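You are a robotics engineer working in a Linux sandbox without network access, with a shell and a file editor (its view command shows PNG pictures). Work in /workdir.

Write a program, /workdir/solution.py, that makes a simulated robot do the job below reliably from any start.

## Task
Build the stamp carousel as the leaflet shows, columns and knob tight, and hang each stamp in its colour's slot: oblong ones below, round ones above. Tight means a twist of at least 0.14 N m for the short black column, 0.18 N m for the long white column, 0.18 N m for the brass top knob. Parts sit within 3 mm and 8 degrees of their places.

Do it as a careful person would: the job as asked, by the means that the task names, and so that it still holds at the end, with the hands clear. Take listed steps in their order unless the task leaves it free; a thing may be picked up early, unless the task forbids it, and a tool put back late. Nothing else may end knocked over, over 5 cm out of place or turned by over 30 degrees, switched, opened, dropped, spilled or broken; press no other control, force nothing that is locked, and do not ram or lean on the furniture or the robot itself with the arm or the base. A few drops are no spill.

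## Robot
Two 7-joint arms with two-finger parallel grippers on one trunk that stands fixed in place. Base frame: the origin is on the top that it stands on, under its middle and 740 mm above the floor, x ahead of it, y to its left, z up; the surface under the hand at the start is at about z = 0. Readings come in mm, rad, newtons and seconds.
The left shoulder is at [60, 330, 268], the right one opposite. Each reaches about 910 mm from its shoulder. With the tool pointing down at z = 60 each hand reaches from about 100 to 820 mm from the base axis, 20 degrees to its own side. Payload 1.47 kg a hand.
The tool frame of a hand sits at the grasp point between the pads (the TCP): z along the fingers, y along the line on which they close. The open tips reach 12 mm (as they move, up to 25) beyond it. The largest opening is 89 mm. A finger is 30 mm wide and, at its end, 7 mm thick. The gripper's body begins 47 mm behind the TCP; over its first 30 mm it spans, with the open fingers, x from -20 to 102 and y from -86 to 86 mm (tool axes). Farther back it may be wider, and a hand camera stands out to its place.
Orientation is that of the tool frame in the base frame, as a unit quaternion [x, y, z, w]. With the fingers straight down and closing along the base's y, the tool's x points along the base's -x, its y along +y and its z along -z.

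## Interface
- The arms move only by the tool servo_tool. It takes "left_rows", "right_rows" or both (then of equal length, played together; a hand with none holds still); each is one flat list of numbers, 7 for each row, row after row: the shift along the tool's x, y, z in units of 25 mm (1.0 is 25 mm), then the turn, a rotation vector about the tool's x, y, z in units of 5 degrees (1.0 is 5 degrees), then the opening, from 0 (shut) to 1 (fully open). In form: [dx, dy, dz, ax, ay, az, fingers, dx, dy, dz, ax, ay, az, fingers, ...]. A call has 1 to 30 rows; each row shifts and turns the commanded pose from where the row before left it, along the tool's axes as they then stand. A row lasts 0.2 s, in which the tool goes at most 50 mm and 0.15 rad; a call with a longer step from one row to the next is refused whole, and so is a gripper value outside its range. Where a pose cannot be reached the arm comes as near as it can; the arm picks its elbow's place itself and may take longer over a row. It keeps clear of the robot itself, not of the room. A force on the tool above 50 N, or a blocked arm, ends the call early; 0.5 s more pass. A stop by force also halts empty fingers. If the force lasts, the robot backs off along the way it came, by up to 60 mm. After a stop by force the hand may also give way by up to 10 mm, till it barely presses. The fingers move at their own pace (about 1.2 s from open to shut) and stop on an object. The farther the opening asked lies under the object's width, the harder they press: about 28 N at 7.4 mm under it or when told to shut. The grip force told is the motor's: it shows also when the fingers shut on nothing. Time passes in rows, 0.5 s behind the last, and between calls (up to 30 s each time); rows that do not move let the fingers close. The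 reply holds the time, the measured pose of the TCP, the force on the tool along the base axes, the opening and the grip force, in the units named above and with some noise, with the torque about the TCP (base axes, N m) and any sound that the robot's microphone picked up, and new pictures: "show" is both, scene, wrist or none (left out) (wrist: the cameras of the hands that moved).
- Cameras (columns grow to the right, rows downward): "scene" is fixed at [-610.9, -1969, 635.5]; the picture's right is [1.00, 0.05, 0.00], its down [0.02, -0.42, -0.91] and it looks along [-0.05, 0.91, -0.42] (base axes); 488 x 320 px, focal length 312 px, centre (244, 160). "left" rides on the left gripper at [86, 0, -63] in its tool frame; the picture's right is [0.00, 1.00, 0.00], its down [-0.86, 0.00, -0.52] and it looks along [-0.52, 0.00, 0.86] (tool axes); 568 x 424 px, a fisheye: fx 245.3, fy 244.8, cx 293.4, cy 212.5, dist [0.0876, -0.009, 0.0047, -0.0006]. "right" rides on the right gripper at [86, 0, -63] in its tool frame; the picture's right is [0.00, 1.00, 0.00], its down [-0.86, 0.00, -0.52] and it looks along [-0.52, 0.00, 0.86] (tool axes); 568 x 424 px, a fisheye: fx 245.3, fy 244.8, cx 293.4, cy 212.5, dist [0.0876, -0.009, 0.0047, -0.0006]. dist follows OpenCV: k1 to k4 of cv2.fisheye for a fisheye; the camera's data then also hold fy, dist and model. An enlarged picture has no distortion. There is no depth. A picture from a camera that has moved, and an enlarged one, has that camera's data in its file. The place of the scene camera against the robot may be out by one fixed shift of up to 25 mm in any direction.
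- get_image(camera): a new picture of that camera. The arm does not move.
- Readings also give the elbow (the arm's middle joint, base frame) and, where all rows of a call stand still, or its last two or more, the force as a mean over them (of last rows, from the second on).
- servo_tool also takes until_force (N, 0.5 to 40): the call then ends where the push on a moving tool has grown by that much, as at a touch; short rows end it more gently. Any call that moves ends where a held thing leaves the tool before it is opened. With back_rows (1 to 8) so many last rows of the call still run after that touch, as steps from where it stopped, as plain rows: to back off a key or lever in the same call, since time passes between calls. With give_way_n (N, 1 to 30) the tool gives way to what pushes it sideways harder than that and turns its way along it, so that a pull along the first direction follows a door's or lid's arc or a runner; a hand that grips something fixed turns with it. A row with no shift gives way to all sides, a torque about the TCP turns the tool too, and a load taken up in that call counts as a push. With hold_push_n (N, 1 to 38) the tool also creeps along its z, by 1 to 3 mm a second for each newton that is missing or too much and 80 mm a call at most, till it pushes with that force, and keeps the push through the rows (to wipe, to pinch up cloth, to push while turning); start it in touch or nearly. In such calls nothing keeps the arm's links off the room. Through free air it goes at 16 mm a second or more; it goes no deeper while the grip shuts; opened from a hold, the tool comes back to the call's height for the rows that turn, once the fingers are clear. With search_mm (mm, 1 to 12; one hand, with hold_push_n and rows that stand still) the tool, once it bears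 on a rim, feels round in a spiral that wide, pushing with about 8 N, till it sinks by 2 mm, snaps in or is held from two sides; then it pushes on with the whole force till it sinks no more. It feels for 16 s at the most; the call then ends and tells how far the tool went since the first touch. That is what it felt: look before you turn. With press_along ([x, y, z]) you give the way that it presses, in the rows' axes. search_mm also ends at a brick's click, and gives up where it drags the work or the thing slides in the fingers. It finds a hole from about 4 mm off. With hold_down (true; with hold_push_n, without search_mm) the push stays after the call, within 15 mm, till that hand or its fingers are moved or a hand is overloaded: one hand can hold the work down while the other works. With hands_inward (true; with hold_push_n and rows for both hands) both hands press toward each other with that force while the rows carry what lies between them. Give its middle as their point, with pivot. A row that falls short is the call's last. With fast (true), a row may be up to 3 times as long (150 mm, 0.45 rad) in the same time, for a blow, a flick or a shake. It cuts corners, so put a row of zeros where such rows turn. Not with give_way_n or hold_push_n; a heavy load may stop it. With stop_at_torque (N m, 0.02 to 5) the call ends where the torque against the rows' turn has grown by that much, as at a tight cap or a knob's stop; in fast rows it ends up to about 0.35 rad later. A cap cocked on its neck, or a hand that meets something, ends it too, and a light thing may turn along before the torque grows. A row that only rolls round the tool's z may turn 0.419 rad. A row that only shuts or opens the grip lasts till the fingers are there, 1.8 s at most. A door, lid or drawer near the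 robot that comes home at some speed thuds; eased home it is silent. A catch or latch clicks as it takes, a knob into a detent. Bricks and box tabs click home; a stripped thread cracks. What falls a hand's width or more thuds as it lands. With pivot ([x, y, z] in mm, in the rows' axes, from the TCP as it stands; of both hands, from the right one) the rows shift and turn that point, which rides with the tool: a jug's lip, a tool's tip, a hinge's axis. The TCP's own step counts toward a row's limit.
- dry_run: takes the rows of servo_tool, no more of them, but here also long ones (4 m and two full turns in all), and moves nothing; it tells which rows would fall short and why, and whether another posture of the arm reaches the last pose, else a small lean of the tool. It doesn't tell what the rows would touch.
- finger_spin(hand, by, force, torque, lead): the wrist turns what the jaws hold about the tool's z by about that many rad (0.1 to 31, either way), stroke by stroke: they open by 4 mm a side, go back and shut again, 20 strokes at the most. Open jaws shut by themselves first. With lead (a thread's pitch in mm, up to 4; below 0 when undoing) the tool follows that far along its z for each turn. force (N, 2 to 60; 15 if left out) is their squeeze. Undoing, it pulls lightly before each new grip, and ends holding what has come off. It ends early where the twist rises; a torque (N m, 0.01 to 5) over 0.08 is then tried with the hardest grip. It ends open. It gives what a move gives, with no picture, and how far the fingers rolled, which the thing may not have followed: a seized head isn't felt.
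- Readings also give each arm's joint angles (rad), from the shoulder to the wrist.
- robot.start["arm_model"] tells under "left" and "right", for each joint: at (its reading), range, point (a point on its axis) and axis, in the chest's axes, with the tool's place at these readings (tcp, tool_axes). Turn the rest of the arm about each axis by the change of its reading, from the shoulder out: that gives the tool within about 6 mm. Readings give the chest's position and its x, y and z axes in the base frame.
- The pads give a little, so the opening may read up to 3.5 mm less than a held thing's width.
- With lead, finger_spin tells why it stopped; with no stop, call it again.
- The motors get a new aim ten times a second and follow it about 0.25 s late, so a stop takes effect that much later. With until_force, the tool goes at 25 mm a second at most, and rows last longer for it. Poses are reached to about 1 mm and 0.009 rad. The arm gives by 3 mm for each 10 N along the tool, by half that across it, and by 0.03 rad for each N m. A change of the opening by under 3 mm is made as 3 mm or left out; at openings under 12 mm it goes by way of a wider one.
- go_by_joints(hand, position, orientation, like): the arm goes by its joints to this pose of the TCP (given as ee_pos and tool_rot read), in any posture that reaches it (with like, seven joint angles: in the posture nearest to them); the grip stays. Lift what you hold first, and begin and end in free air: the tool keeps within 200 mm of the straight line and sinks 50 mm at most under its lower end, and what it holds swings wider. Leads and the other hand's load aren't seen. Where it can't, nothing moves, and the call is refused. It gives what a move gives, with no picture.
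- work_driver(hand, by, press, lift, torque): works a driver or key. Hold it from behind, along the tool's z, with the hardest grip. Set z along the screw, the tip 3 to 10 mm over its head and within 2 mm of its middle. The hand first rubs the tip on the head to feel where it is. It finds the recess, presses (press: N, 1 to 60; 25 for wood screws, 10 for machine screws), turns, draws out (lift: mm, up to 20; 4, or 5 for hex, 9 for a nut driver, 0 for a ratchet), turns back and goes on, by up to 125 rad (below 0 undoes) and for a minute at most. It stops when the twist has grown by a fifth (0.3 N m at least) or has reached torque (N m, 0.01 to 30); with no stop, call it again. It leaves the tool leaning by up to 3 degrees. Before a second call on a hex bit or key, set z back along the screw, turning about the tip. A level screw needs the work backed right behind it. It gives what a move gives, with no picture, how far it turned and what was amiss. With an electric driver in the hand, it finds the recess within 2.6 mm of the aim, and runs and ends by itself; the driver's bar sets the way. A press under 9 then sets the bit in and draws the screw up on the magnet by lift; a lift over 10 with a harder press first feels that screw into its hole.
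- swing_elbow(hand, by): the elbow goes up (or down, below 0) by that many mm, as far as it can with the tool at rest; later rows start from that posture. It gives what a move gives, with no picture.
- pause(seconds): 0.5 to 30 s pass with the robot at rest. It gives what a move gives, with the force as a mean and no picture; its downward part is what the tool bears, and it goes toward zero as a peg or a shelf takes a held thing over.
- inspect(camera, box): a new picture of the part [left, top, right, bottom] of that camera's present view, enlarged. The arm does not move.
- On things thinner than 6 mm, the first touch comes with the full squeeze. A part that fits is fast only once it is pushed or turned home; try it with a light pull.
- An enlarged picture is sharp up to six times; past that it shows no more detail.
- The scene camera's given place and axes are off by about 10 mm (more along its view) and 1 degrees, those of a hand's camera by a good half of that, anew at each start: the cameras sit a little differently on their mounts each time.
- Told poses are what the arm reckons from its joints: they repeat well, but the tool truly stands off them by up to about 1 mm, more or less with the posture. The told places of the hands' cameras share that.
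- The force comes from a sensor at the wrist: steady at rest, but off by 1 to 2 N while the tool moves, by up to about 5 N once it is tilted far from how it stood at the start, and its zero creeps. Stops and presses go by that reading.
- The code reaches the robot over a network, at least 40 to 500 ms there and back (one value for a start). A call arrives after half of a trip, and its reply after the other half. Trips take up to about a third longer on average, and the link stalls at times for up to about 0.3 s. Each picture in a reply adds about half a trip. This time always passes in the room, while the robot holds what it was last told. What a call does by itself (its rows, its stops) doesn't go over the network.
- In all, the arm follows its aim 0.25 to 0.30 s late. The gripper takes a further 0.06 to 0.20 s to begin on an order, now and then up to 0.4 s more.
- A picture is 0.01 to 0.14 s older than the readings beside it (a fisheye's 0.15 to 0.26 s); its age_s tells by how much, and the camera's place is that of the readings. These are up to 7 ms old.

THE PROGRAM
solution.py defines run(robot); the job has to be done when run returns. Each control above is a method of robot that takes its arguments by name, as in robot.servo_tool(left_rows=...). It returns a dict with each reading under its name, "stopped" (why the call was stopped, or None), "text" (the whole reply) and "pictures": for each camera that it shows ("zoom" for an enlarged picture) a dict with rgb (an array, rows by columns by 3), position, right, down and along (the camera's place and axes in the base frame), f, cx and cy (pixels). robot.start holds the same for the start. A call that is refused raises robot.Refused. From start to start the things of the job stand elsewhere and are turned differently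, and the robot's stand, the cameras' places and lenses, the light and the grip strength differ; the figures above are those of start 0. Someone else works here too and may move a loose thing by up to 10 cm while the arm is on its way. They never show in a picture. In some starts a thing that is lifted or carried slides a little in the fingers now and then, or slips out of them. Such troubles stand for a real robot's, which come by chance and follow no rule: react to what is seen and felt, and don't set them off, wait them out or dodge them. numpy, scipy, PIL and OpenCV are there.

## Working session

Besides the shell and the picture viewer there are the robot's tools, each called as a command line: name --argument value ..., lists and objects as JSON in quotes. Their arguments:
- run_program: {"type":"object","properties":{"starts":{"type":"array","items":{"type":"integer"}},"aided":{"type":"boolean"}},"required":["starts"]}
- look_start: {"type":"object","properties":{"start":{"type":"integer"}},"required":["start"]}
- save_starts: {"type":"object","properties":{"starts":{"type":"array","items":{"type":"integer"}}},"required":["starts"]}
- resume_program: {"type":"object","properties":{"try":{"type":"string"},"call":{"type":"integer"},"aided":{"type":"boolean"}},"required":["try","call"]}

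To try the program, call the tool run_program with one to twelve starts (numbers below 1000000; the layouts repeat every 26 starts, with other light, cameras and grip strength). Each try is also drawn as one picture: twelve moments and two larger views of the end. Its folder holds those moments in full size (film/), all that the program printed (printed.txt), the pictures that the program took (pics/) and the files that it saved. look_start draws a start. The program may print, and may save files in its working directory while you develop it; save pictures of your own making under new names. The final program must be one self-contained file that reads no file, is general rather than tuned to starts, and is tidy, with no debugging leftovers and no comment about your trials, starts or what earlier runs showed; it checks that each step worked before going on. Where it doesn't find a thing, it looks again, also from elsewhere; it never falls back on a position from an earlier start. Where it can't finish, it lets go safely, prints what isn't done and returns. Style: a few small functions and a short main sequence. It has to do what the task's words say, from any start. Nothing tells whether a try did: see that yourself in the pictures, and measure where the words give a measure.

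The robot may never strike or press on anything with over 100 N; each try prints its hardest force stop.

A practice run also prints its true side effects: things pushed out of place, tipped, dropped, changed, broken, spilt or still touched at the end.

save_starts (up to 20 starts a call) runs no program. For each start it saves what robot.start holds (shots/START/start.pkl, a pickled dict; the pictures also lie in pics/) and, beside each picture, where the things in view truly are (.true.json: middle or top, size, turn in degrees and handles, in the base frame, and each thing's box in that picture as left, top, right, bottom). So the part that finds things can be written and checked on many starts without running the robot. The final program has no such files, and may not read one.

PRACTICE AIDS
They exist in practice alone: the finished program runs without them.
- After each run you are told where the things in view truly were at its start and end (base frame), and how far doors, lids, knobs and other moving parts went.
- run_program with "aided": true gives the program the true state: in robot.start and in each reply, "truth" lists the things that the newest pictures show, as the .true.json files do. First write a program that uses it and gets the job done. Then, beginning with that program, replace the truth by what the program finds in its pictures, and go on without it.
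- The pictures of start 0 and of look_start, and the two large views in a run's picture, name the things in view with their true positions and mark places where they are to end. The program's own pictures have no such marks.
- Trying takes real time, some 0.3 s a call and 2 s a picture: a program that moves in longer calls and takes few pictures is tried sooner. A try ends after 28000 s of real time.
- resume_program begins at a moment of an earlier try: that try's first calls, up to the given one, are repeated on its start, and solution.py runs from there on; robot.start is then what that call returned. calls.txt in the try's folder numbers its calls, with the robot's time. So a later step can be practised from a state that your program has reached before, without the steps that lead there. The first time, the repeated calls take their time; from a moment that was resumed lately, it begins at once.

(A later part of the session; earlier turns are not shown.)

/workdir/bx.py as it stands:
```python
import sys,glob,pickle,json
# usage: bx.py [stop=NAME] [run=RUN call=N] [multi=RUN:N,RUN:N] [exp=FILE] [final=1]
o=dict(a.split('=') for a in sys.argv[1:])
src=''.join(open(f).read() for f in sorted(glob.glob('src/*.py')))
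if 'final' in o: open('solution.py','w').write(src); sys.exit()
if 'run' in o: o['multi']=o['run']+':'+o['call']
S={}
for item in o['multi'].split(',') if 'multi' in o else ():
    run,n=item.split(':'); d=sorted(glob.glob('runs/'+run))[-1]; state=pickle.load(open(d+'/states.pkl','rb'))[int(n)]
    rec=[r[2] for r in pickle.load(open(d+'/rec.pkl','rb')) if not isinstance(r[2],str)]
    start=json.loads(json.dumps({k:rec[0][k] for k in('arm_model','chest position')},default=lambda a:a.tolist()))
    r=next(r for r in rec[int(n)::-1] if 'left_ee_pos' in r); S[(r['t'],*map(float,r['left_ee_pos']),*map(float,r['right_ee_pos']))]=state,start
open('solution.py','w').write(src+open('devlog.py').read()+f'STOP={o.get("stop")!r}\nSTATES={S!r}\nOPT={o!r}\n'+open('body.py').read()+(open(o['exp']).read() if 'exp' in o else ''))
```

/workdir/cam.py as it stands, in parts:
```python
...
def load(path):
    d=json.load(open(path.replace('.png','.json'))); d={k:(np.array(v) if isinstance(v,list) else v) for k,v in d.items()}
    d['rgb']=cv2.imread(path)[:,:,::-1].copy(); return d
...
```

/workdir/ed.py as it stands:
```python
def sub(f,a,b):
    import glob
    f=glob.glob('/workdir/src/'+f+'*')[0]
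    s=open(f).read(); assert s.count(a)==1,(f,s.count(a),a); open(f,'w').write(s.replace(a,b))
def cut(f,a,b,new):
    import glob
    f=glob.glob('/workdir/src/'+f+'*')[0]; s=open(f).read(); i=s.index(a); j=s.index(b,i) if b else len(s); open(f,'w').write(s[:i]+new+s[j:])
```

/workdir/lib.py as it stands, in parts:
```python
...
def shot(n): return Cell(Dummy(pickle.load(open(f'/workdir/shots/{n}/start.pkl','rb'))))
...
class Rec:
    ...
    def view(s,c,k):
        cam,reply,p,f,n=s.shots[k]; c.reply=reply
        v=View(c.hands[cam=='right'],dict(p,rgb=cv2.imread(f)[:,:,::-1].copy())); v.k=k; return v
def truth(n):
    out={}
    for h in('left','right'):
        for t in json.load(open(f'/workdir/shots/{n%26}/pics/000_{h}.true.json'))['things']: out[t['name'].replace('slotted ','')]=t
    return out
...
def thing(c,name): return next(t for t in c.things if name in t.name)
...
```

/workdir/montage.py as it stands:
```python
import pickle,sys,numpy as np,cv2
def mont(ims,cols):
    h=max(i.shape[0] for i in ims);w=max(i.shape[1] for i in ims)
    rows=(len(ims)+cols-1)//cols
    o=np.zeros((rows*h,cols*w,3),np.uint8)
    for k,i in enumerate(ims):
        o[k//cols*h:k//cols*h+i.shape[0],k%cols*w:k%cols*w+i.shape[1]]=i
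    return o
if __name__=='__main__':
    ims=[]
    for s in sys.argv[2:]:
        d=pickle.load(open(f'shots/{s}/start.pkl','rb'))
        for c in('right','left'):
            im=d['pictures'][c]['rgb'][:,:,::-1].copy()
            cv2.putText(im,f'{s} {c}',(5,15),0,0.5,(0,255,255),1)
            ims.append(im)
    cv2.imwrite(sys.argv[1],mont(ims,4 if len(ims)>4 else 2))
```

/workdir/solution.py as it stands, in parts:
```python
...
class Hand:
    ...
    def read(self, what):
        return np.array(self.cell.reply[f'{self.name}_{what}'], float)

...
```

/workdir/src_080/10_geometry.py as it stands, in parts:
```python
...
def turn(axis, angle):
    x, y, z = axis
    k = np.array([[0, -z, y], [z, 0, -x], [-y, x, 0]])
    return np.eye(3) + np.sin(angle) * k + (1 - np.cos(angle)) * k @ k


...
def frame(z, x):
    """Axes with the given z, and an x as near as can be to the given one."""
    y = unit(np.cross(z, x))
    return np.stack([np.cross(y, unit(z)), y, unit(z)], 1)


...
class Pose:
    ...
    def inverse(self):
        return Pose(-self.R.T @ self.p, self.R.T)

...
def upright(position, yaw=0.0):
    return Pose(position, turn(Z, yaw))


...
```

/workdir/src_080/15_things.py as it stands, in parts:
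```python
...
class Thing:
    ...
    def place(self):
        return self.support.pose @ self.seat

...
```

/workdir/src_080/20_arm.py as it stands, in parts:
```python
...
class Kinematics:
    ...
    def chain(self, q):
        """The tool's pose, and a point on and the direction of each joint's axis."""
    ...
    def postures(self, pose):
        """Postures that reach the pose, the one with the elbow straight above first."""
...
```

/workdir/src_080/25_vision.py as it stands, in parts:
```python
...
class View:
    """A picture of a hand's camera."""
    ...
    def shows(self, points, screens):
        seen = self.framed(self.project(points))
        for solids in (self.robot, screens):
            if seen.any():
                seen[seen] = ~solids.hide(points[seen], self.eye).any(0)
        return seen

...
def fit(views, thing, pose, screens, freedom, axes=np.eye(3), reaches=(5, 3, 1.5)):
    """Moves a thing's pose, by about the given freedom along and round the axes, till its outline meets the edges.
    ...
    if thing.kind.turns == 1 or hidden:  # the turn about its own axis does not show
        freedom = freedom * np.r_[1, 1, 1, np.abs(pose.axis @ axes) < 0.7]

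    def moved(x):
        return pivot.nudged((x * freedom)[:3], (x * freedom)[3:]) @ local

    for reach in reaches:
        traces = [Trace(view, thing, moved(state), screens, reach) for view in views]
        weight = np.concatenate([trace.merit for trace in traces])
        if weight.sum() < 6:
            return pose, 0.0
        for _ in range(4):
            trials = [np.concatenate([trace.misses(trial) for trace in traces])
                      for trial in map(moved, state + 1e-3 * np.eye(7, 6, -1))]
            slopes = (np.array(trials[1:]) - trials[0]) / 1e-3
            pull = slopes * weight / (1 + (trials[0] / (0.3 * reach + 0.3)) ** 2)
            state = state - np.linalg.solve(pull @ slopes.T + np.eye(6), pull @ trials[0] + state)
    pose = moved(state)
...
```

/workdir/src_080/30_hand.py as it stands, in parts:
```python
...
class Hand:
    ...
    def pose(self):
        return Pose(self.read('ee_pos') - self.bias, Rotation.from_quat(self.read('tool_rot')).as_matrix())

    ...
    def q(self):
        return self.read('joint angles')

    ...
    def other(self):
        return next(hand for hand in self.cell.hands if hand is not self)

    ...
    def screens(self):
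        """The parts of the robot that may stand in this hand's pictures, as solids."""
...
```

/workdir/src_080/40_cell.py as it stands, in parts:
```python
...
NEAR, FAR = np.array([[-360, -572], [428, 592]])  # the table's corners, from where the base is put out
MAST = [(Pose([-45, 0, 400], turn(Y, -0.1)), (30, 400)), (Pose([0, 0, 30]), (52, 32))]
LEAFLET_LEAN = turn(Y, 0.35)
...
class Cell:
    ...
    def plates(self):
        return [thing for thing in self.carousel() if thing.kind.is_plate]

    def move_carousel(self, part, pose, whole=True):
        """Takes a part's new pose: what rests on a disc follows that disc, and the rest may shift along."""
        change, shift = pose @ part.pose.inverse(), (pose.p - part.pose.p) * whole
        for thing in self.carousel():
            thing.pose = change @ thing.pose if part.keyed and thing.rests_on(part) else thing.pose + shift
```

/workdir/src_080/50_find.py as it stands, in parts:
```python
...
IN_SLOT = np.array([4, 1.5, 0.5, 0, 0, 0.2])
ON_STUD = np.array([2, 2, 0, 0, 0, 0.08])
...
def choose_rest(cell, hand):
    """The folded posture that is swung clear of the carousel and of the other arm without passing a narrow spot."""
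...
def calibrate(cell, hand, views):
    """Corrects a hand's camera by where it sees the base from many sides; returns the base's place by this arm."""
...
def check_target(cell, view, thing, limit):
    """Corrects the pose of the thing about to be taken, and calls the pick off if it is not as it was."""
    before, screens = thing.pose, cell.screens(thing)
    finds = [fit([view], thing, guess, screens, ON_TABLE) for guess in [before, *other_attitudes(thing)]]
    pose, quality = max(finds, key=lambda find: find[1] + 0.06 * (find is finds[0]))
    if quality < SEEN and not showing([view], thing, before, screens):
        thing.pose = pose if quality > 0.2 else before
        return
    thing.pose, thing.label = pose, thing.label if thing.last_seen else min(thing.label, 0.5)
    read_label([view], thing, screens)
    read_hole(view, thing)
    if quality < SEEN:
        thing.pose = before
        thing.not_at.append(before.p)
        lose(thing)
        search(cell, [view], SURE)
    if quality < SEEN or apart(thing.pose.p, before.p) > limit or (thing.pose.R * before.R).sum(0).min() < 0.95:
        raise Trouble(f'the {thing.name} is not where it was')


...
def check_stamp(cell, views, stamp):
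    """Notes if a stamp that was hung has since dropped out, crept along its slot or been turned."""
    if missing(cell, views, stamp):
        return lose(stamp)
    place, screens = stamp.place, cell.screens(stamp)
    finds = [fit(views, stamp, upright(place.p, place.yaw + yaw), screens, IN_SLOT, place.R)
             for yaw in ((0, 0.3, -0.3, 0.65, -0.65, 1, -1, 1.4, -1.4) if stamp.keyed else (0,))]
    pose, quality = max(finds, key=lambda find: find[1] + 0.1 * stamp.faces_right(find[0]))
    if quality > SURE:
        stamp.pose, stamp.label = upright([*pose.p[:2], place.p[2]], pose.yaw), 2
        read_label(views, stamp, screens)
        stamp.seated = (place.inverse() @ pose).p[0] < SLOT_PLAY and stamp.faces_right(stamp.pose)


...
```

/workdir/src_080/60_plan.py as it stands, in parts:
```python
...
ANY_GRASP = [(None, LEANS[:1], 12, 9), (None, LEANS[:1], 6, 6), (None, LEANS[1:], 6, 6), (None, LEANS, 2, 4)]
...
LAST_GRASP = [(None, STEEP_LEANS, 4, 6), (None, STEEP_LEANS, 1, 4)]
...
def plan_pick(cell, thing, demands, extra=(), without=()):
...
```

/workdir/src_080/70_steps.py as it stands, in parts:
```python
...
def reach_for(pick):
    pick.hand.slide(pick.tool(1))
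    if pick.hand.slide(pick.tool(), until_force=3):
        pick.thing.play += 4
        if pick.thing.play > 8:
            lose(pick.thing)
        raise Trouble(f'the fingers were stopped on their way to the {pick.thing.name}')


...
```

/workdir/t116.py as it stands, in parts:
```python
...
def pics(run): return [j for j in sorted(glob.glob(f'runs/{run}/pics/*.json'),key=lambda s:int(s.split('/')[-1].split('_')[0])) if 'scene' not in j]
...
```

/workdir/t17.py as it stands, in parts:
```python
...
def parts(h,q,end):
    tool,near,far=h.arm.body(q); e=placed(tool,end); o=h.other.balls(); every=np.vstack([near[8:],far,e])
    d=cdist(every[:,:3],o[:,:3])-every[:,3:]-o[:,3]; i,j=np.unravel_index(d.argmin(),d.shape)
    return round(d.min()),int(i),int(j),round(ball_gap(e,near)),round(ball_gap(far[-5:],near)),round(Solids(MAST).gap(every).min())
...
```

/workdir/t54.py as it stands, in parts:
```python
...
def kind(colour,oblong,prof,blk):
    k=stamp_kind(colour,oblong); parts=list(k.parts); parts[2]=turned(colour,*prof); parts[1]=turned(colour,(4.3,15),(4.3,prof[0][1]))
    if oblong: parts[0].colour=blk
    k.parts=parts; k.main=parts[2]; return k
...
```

View /workdir/v/a.png

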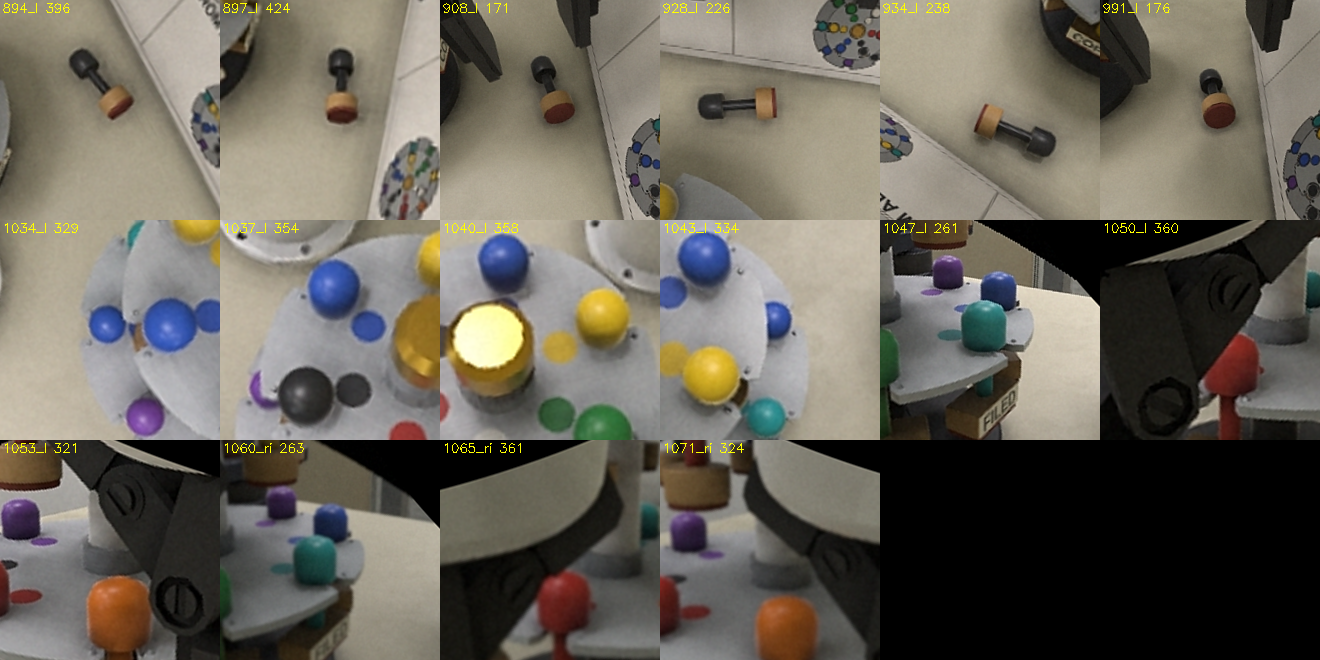

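```bash
cd /workdir && cat > e.py <<'E'
from ed import *
sub('40',"MAST = [(Pose([-45, 0, 400], turn(Y, -0.1)), (30, 400)), (Pose([0, 0, 30]), (52, 32))]",
"""MAST = [(Pose([-45, 0, 400], turn(Y, -0.1)), (30, 400)), (Pose([0, 0, 30]), (52, 32)),
        (Pose([-15, 0, 102]), (90, 28, 10))]  # the robot's pole, its foot and the plate between them""")
sub('25',"""        weight = np.concatenate([trace.merit for trace in traces])
""","""        weight = np.array([merit for trace in traces for merit in trace.merit])
""")
sub('50',"""    finds = [fit(views, stamp, upright(place.p, place.yaw + yaw), screens, IN_SLOT, place.R)
             for yaw in ((0, 0.3, -0.3, 0.65, -0.65, 1, -1, 1.4, -1.4) if stamp.keyed else (0,))]
""","""    foot = place @ stamp.kind.parts[0].probes
    turn_shows = stamp.keyed and any(view.shows(foot, screens).mean() > 0.5 for view in views)
    freedom = IN_SLOT * [1, 1, 1, 1, 1, turn_shows]
    finds = [fit(views, stamp, upright(place.p, place.yaw + yaw), screens, freedom, place.R)
             for yaw in ((0, 0.3, -0.3, 0.65, -0.65, 1, -1, 1.4, -1.4) if turn_shows else (0,))]
""")
sub('50',"""        thing.not_at.append(before.p)
""","""        thing.not_at.append(before.p)
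        view.hand.barred.append(view.hand.goal)  # should it be there after all, it is looked at from elsewhere
""")
sub('70',"""        if pick.thing.play > 8:
""","""        if pick.thing.play > 8:
            pick.hand.barred.append(pick.posture)
""")
E
PYTHONPATH=. python3 e.py; cat m2.py | cut -c1-240; ls found | head -3; sed -n '/def travel/,/def slide/p' src/30_hand.py
```

```text
from meas import *
def side(v,O,ur,vr,s,grid=10):
    d=np.array(O,float)-v.c; d[2]=0; d/=np.linalg.norm(d); U=np.cross(d,Z)
    print('elev',np.degrees(np.arctan2(v.c[2]-O[2],np.linalg.norm((v.c-O)[:2]))))
    return rect(v,O,U,Z,ur,vr,s,grid)
V=lambda f,r='005':View(load('runs/%s_start1/pics/%s.png'%(r,f)),FIXL)
v=V('021_zoom')
ims=[side(v,[310,-11,0],(-30,30),(-15,85),6),side(v,[123,-36,0],(-30,30),(-15,85),6),side(v,[319,110.7,0],(-30,30),(-15,85),6),side(V('010_zoom','003'),[571,378,0],(-30,30),(-35,65),6)]
a=mont(ims,4)
ims=[rect(V(f),[400,50,250],X,-Z,(-100,100),(-80,40),2.4) for f in('029_zoom','027_zoom','031_zoom')]
b=mont(ims,3)
cv2.imwrite('v/a.png',np.vstack([a[:,:1440],b[:,:1440]]))
0.pkl
10.pkl
11.pkl
    def travel(self, goal, pose=None):
        """Goes to a posture, and to the pose meant by it, round everything that is known."""
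        self.goal = goal
        try:
            route = self.route(goal, 18) or self.route(goal, 9)
            if not route:
                raise NoWay(f'there is no free way for the {self.name} arm')
            for q in route[:-1]:
                self.swing(q)
            self.swing(goal, pose)
        except NoWay:
            self.barred.append(goal)
            raise

    def park(self):
        if np.abs(self.q - self.rest).max() > 0.3:
            self.travel(self.rest)

    def rows(self, rows, **options):
        """Plays rows of (shift in mm, turn in rad) along the tool's axes; tells whether they were cut short."""
        flat = [float(v) for shift, spin in rows
                for v in (*np.divide(shift, 25), *np.degrees(spin) / 5, min(1, self.opening / FULL_OPENING))]
        reply = self.cell.call('servo_tool', **{self.name + '_rows': flat}, **options)
        for shift, spin in rows:
            self.aim = self.aim.nudged(shift, spin)
        beyond = not reply or 'out of reach' in reply['text']
        if beyond and options:
            self.barred.append(self.goal)
        short = beyond or bool(reply['stopped'])
        if short or options.keys() - {'until_force'}:
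            self.aim = self.pose
        self.feel()
        return short

    def slide(self, target, speed=150, **options):
```

```bash
cd /workdir && cat > t120.py <<'E'
# the last check, on the pictures of an unlogged run
from lib import *
import sys
from t116 import pics
def viewof(c,j,width):
    d=json.load(open(j)); h=c.hands['right' in j.split('/')[-1]]; e=np.array(d['position']); r,dn,a=[np.array(d[k]) for k in('right','down','along')]
    R=frame(-.516*dn+.856*a,-.856*dn-.516*a); p=Pose(e-86*R[:,0]+63*R[:,2],R); c.reply=dict(c.reply)
    for k,pose,q in((h,p,next(iter(h.arm.postures(p)),h.rest)),(h.other,h.other.arm.chain(h.other.rest)[0],h.other.rest)):
        c.reply.update({k.name+'_ee_pos':pose.p,k.name+'_tool_rot':Rotation.from_matrix(pose.R).as_quat(),k.name+'_joint angles':q,k.name+'_grip_width':width})
    return View(h,dict(d,position=e,rgb=cv2.imread(j[:-4]+'png')[:,:,::-1].copy()))
def setup(run,middle):
    c=shot(int(run.split('start')[1])%26); c.middle=np.array([*middle,0.]); c.base.pose=Pose(c.middle)
    for h in c.hands: choose_rest(c,h)
    V=[viewof(c,j,88) for j in pics(run)[2:26]]; P=[calibrate(c,h,[v for v in V if v.hand is h]) for h in c.hands]; c.hands[1].bias=P[1].p-P[0].p
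    return c,P[0].p
if __name__=='__main__':
    run='081_start447'; c,p=setup(run,(168,162)); print(p,c.hands[1].bias)
    c.base.pose=Pose([183,139,0])
    for t in c.things[1:]:
        t.pose,t.seated=t.place,True
        if t.kind.is_plate: t.pose=upright(t.pose.p,-np.pi/2)
    V=[viewof(c,j,31) for j in pics(run)[-10:]]
    for d in c.plates()[1:]: c.move_carousel(d,fit(V[:4],d,d.pose,c.screens(d),ON_STUD,reaches=(9,5,3,1.5))[0],whole=False)
    for t in c.things:
        if t.hangs:
            s=max(v.shows(t.place@t.kind.parts[0].probes,c.screens(t)).mean() for v in V); check_stamp(c,V,t); o=t.pose and t.place.inverse()@t.pose; print(t.name,'%.2f'%s,t.seated,o and (o.p,round(np.degrees(o.yaw))))
    print(fit([],t,t.pose,c.screens(t),IN_SLOT)[1] if 'SRC' not in os.environ else '')
E
(SRC=src_080 python3 t120.py 2>&1 | tail -16 | head -9) ; python3 t120.py 2>&1 | tail -16
```

```text
[167.4 162.1   0. ] [1.5 0.3 0. ]
red oblong stamp 1.00 True (array([ 0.6, -0.4,  0. ]), 0)
orange oblong stamp 1.00 True (array([ 0.8, -0.2,  0. ]), 1)
yellow oblong stamp 0.75 True (array([0.3, 0.3, 0. ]), 1)
green oblong stamp 1.00 True (array([0.2, 0.2, 0. ]), -1)
teal oblong stamp 1.00 True (array([0.8, 0.5, 0. ]), -1)
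blue oblong stamp 0.08 False (array([ 1.4, -0.3,  0. ]), -37)
purple oblong stamp 0.00 True (array([1.3, 0.7, 0. ]), 0)
black oblong stamp 0.21 True (array([ 0.6, -0.8,  0. ]), 0)
[167.4 162.1   0. ] [1.5 0.3 0. ]
red oblong stamp 1.00 True (array([ 0.6, -0.5,  0. ]), -1)
orange oblong stamp 1.00 True (array([ 0.7, -0.2,  0. ]), 0)
yellow oblong stamp 0.75 True (array([0.3, 0.3, 0. ]), 1)
green oblong stamp 1.00 True (array([0.2, 0.2, 0. ]), -1)
teal oblong stamp 1.00 True (array([0.8, 0.4, 0. ]), -1)
blue oblong stamp 0.08 True (array([ 1.4, -0.3,  0. ]), 0)
purple oblong stamp 0.00 True (array([1.4, 0.5, 0. ]), 0)
black oblong stamp 0.21 True (array([ 0.6, -1. ,  0. ]), 0)
red round stamp 0.67 True (array([ 0.6, -0.1,  0. ]), 0)
white round stamp 0.00 True (array([1.3, 0.3, 0. ]), 0)
green round stamp 0.00 True (array([1.2, 0.3, 0. ]), 0)
yellow round stamp 0.54 True (array([0.9, 0.1, 0. ]), 0)
blue round stamp 0.08 True (array([0.8, 0.5, 0. ]), 0)
black round stamp 0.21 True (array([ 0.5, -0.1,  0. ]), 0)
0.0
```

```bash
cd /workdir && grep -l "found/" *.py | tr '\n' ' '; cat mkfound.py | cut -c1-260; f=$(grep -l "Mock" t*.py | xargs grep -l "found/" | sort -V | tail -1); echo $f; cat $f | cut -c1-260; ls found | wc -l
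```

```text
mkfound.py t12.py t63.py t64.py t65.py t68.py from lib import *
os.makedirs('found',exist_ok=True); F={}
for d in sorted(glob.glob('runs/0[3-9]*')):
    if not os.path.exists(d+'/states.pkl'): continue
    rec=pickle.load(open(d+'/rec.pkl','rb'))
    if rec[0][2]['t']>0: continue
    S=states(d[5:]); n=int(d.split('start')[1])%26; c=shot(0)
    for k in sorted(k for k in S if isinstance(k,int))[:1]:
        for t,s in zip(c.things,S[k]['things']):
            if s[0] and 'base' not in t.name: F.setdefault(n,{})[t.name]=(s[0][0],np.array(s[0][1]))
for n,f in F.items(): pickle.dump(f,open(f'found/{n}.pkl','wb'))
print({n:len(f) for n,f in sorted(F.items())})
t12.py
# planner mock over layouts:  t12.py [layouts...]   env SEED, V
from mock import *
import sys,lib
BASES={0:(320,168),1:(317,112),2:(320,111),3:(317,110),4:(322,115),5:(167,160),6:(320,15),7:(320,18),8:(317,10),9:(322,110),10:(318,108),11:(275,160),12:(322,12),13:(320,-92),14:(320,10),15:(323,9),16:(322,8),17:(322,108),18:(318,164),19:(322,70),20:(320,113),
G=lib.__dict__; Hand.look=lambda s:None; V=os.environ.get('V'); SEED=int(os.environ.get('SEED',0))
for f in('review','check_target','check_hold','check_carousel','find_carousel','check_all'): G[f]=lambda *a:None
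def fitted(cell,hand,tool):
    for s in way_in(hand.load)[1:]+[0]: hand.slide(tool+s)
    w=hand.width; hand.load.tight=True; hand.give_up_load(); hand.grip(w+10)
G['hang']=G['screw_on']=G['slip_on']=fitted
def foc(cell,views,t): t.seated=True; return True
G['lose']=lambda t:None; G['find_on_carousel']=foc; G['missing']=lambda *a:False
def close_on(s,thing,pose,width,excess=3,f=Hand.close_on):
    s.cell.robot.held[s.name]=width; f(s,thing,pose,width)
Hand.close_on=close_on
def servo(s,f=Mock.servo_tool,**k):
    r=f(s,**k)
    for h in('left','right'):
        if h+'_rows' in k and k[h+'_rows'][-1]==0: r[h+"_grip_width"]=s.held.get(h,32)
    return r
Mock.servo_tool=servo
LOG=[]
def logged(name,text):
    f=G[name]
    def g(*a): LOG.append(text(*a)); V and print(LOG[-1]); return f(*a)
    G[name]=g
short=lambda t:''.join(w[:2] for w in t.name.split()[:2])
def desc(c,p):
    lean=np.degrees(np.arccos(min(1,-p.tool().axis[2]))); play=(p.opening-p.width)/2
    return f"{p.hand.name[0].upper()}{short(p.thing)}"+(f'/l{lean:.0f}' if lean>2 else '')+(f'/p{play:.0f}' if play<8 else '')
logged('take',desc); logged('set_down',lambda c,h:'DOWN'); logged('hand_over',lambda c,h,*a:'>')
G['print']=lambda *a,**k:(LOG.append('!'+a[0][14:50]) if a and str(a[0]).startswith('Try') else __builtins__.print(*a,**k))
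def found(n):
    f=sorted(glob.glob(f'/workdir/found/{n}.pkl')); return pickle.load(open(f[0],'rb')) if f else {}
def setup(n):
    rng=np.random.default_rng(100*SEED+n); m=Mock(n); m.held={}; c=Cell(m); T=truth(n); F=found(n)
    for hand in c.hands:
        foot = hand.arm.shoulder * [1, 1, 0]
        b=bearing(hand.pose.p - foot); hand.slide(Pose(foot + 290 * heading(max(b,0) if hand.side>0 else b) + 360 * Z, hand.pose.R))
    A=pickle.load(open(f'/workdir/found/all{n}.pkl','rb')) if os.path.exists(f'/workdir/found/all{n}.pkl') else ({},np.array([*BASES[n%26],0.]),np.array([*BASES[n%26],0.])+[219,-20,0])
    c.middle=A[1]; c.base.pose=Pose(c.middle)
    for h in c.hands: choose_rest(c,h)
    c.leaflet=A[2]
    for t in c.things[1:]:
        t.label=2
        if t.name in A[0]: t.pose=Pose(*A[0][t.name])
        elif t.name in T and 'column' not in t.name and 'knob' not in t.name:
            t.pose=upright([*T[t.name]['centre'][:2],0],np.radians(T[t.name]['yaw']-(90 if 'oblong' in t.name else 0)))
        elif t.name in F: t.pose=Pose(*F[t.name])
    def scatter(t,draw):
        while True:
            t.pose=None; p=draw(); b=placed(p,t.kind.balls)
            if Solids(c.fixed()[1:]+[(c.base.pose,(100,50))]).gap(b).min()>22 and min(apart(p.p,h.arm.shoulder) for h in c.hands)>105 and p.p[0]>c.middle[0]-300: t.pose=p; return
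    for t in c.lost(): scatter(t,lambda:upright(c.middle+[rng.uniform(-230,220),rng.uniform(-50,330) if 'stamp' not in t.name else rng.uniform(-400,0),0],rng.uniform(0,7))@t.kind.rests[0])
    if SEED>=10:
        for k in rng.choice(np.arange(1,20),3,replace=False):
            t=c.things[k]; p0=t.pose.p*[1,1,0]; scatter(t,lambda:upright(p0+[*rng.uniform(-70,70,2),0],rng.uniform(0,7))@t.kind.rests[rng.integers(len(t.kind.rests))])
    return m,c
if __name__=='__main__':
  for n in map(int,sys.argv[1:] or range(26)):
    m,c=setup(n); LOG.clear(); t0=time.time()
    attempt(c,make_room); c.shaken=False; build(c); attempt(c,leave)
    o=[x for k,x in enumerate(LOG) if '/' in x or x[0]=='!' or x=='DOWN' or LOG[k+1:k+2]==['DOWN']]
    o=[x for k,x in enumerate(o) if x not in o[max(0,k-2):k] or x=='DOWN'][:14]
    print(n,'OK' if all(t.seated for t in c.things) else 'FAIL '+next(t.name for t in c.things if not t.seated),getattr(m,'short',''),m.moves,round(m.r['t']),'%.0fs'%(time.time()-t0),' '.join(o),flush=True)
39
```

```bash
cd /workdir && export OMP_NUM_THREADS=1 OPENBLAS_NUM_THREADS=1; (timeout 400 python3 t12.py $(seq 0 2 25) > /tmp/m0.txt 2>&1 &  timeout 400 python3 t12.py $(seq 1 2 25) > /tmp/m1.txt 2>&1; wait); sort -n /tmp/m0.txt /tmp/m1.txt | cut -c1-130
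```

```text
0 OK  85 429 29s Lshbl/l11/p6 Lgrob DOWN Lreob/p6 Rgrro/l15/p6 Ryero/l36/p6
1 OK  95 494 75s Lshbl/p6 Lorob DOWN Rrero DOWN Rpuob/l27/p6 DOWN Lbrkn/l27/p6 DOWN Rgrro/l15/p6 Lblro/l15/p6 Rblro/l15/p6
2 OK  82 469 31s Rshbl/l11 Lblob DOWN Lbrkn DOWN Lblro DOWN Llowh/l11/p6 Ryeob/l15/p6 Rwhro/l27/p6 Ryero/l27/p6 Rblro/l27/p6
3 OK  85 460 33s Lshbl/l11/p6 Lbrkn DOWN Ryero DOWN Lladi/l15/p6 Ryeob/l15/p6 Rblro/p6
4 OK  93 490 30s Lyeob DOWN Lblro DOWN Lblob DOWN Rreob DOWN Rgrob/l36/p6
5 OK  142 650 202s Rshbl/l11 DOWN Lrero DOWN Lteob DOWN Lladi/l15/p6 Llowh/l11/p6 DOWN Rreob/l27/p6 DOWN Ryeob/l15/p6 Rteob/l15/p6
6 OK  84 449 21s Rlowh DOWN Rreob DOWN Rpuob/l15/p6
7 OK  87 435 19s Llowh/l11 Rblob/l27/p6 Rwhro/l15/p6 Rblro/l27/p6
8 OK  100 468 45s Lladi/l15/p6 Rlowh/l11/p6 DOWN Ryeob/l15/p6 Rblob/l27/p6 Rrero/l27/p6 Rblro/l27/p6
9 OK  86 456 26s Lshbl/l11 Lgrro DOWN Lladi/l15/p6 Rlowh/p6 DOWN Ryero/l27/p6 Lblro/p6
```

```bash
cd /workdir && cat > t121.py <<'E'
# where round the mast a standing stamp can be picked
from t12 import *
m,c=setup(22)
for t in c.things[1:]: t.pose=None
t=c.things[15]
for x in range(-40,141,20):
    row=''
    for y in range(-140,1,20):
        t.pose=upright([x,y,0])
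        if np.hypot(x,y)<68: row+='#'; continue
        k=next((k for k,d in enumerate(ANY_GRASP+LAST_GRASP[1:]) if (p:=plan_pick(c,t,[d]))),None); row+='.' if k is None else str(k)
    print('%4d'%x,row,flush=True)
if 'SRC' not in os.environ:
    print(sorted({(round(q['centre'][0]),round(q['centre'][1]),n) for n in range(26) for q in truth(n).values() if np.hypot(*q['centre'][:2])<108}))
E
export OMP_NUM_THREADS=1; (SRC=src_080 timeout 250 python3 t121.py > /tmp/a.txt 2>&1 & timeout 250 python3 t121.py > /tmp/b.txt 2>&1; wait); paste /tmp/a.txt /tmp/b.txt
```

```text
 -40 22122###	 -40 22122###
 -20 2212####	 -20 2212####
   0 2213####	   0 2213####
  20 2222####	  20 2222####
  40 21212###	  40 21212###
  60 201002##	  60 201012##
  80 20000011	  80 20000222
 100 20000000	 100 20000112
 120 20000000	 120 20000000
 140 10000000	 140 10000000
	[(37, -78, 22), (70, 49, 21), (79, 60, 0), (106, 8, 22)]
```

```bash
cd /workdir && pkill -f t12.py; awk 'length>120' src/*.py; python3 bx.py final=1 && python3 -c "import ast;ast.parse(open('solution.py').read())" && cp solution.py final_082.py && diff final_080.py solution.py | grep -c '^[<>]'
```

```text
14
```

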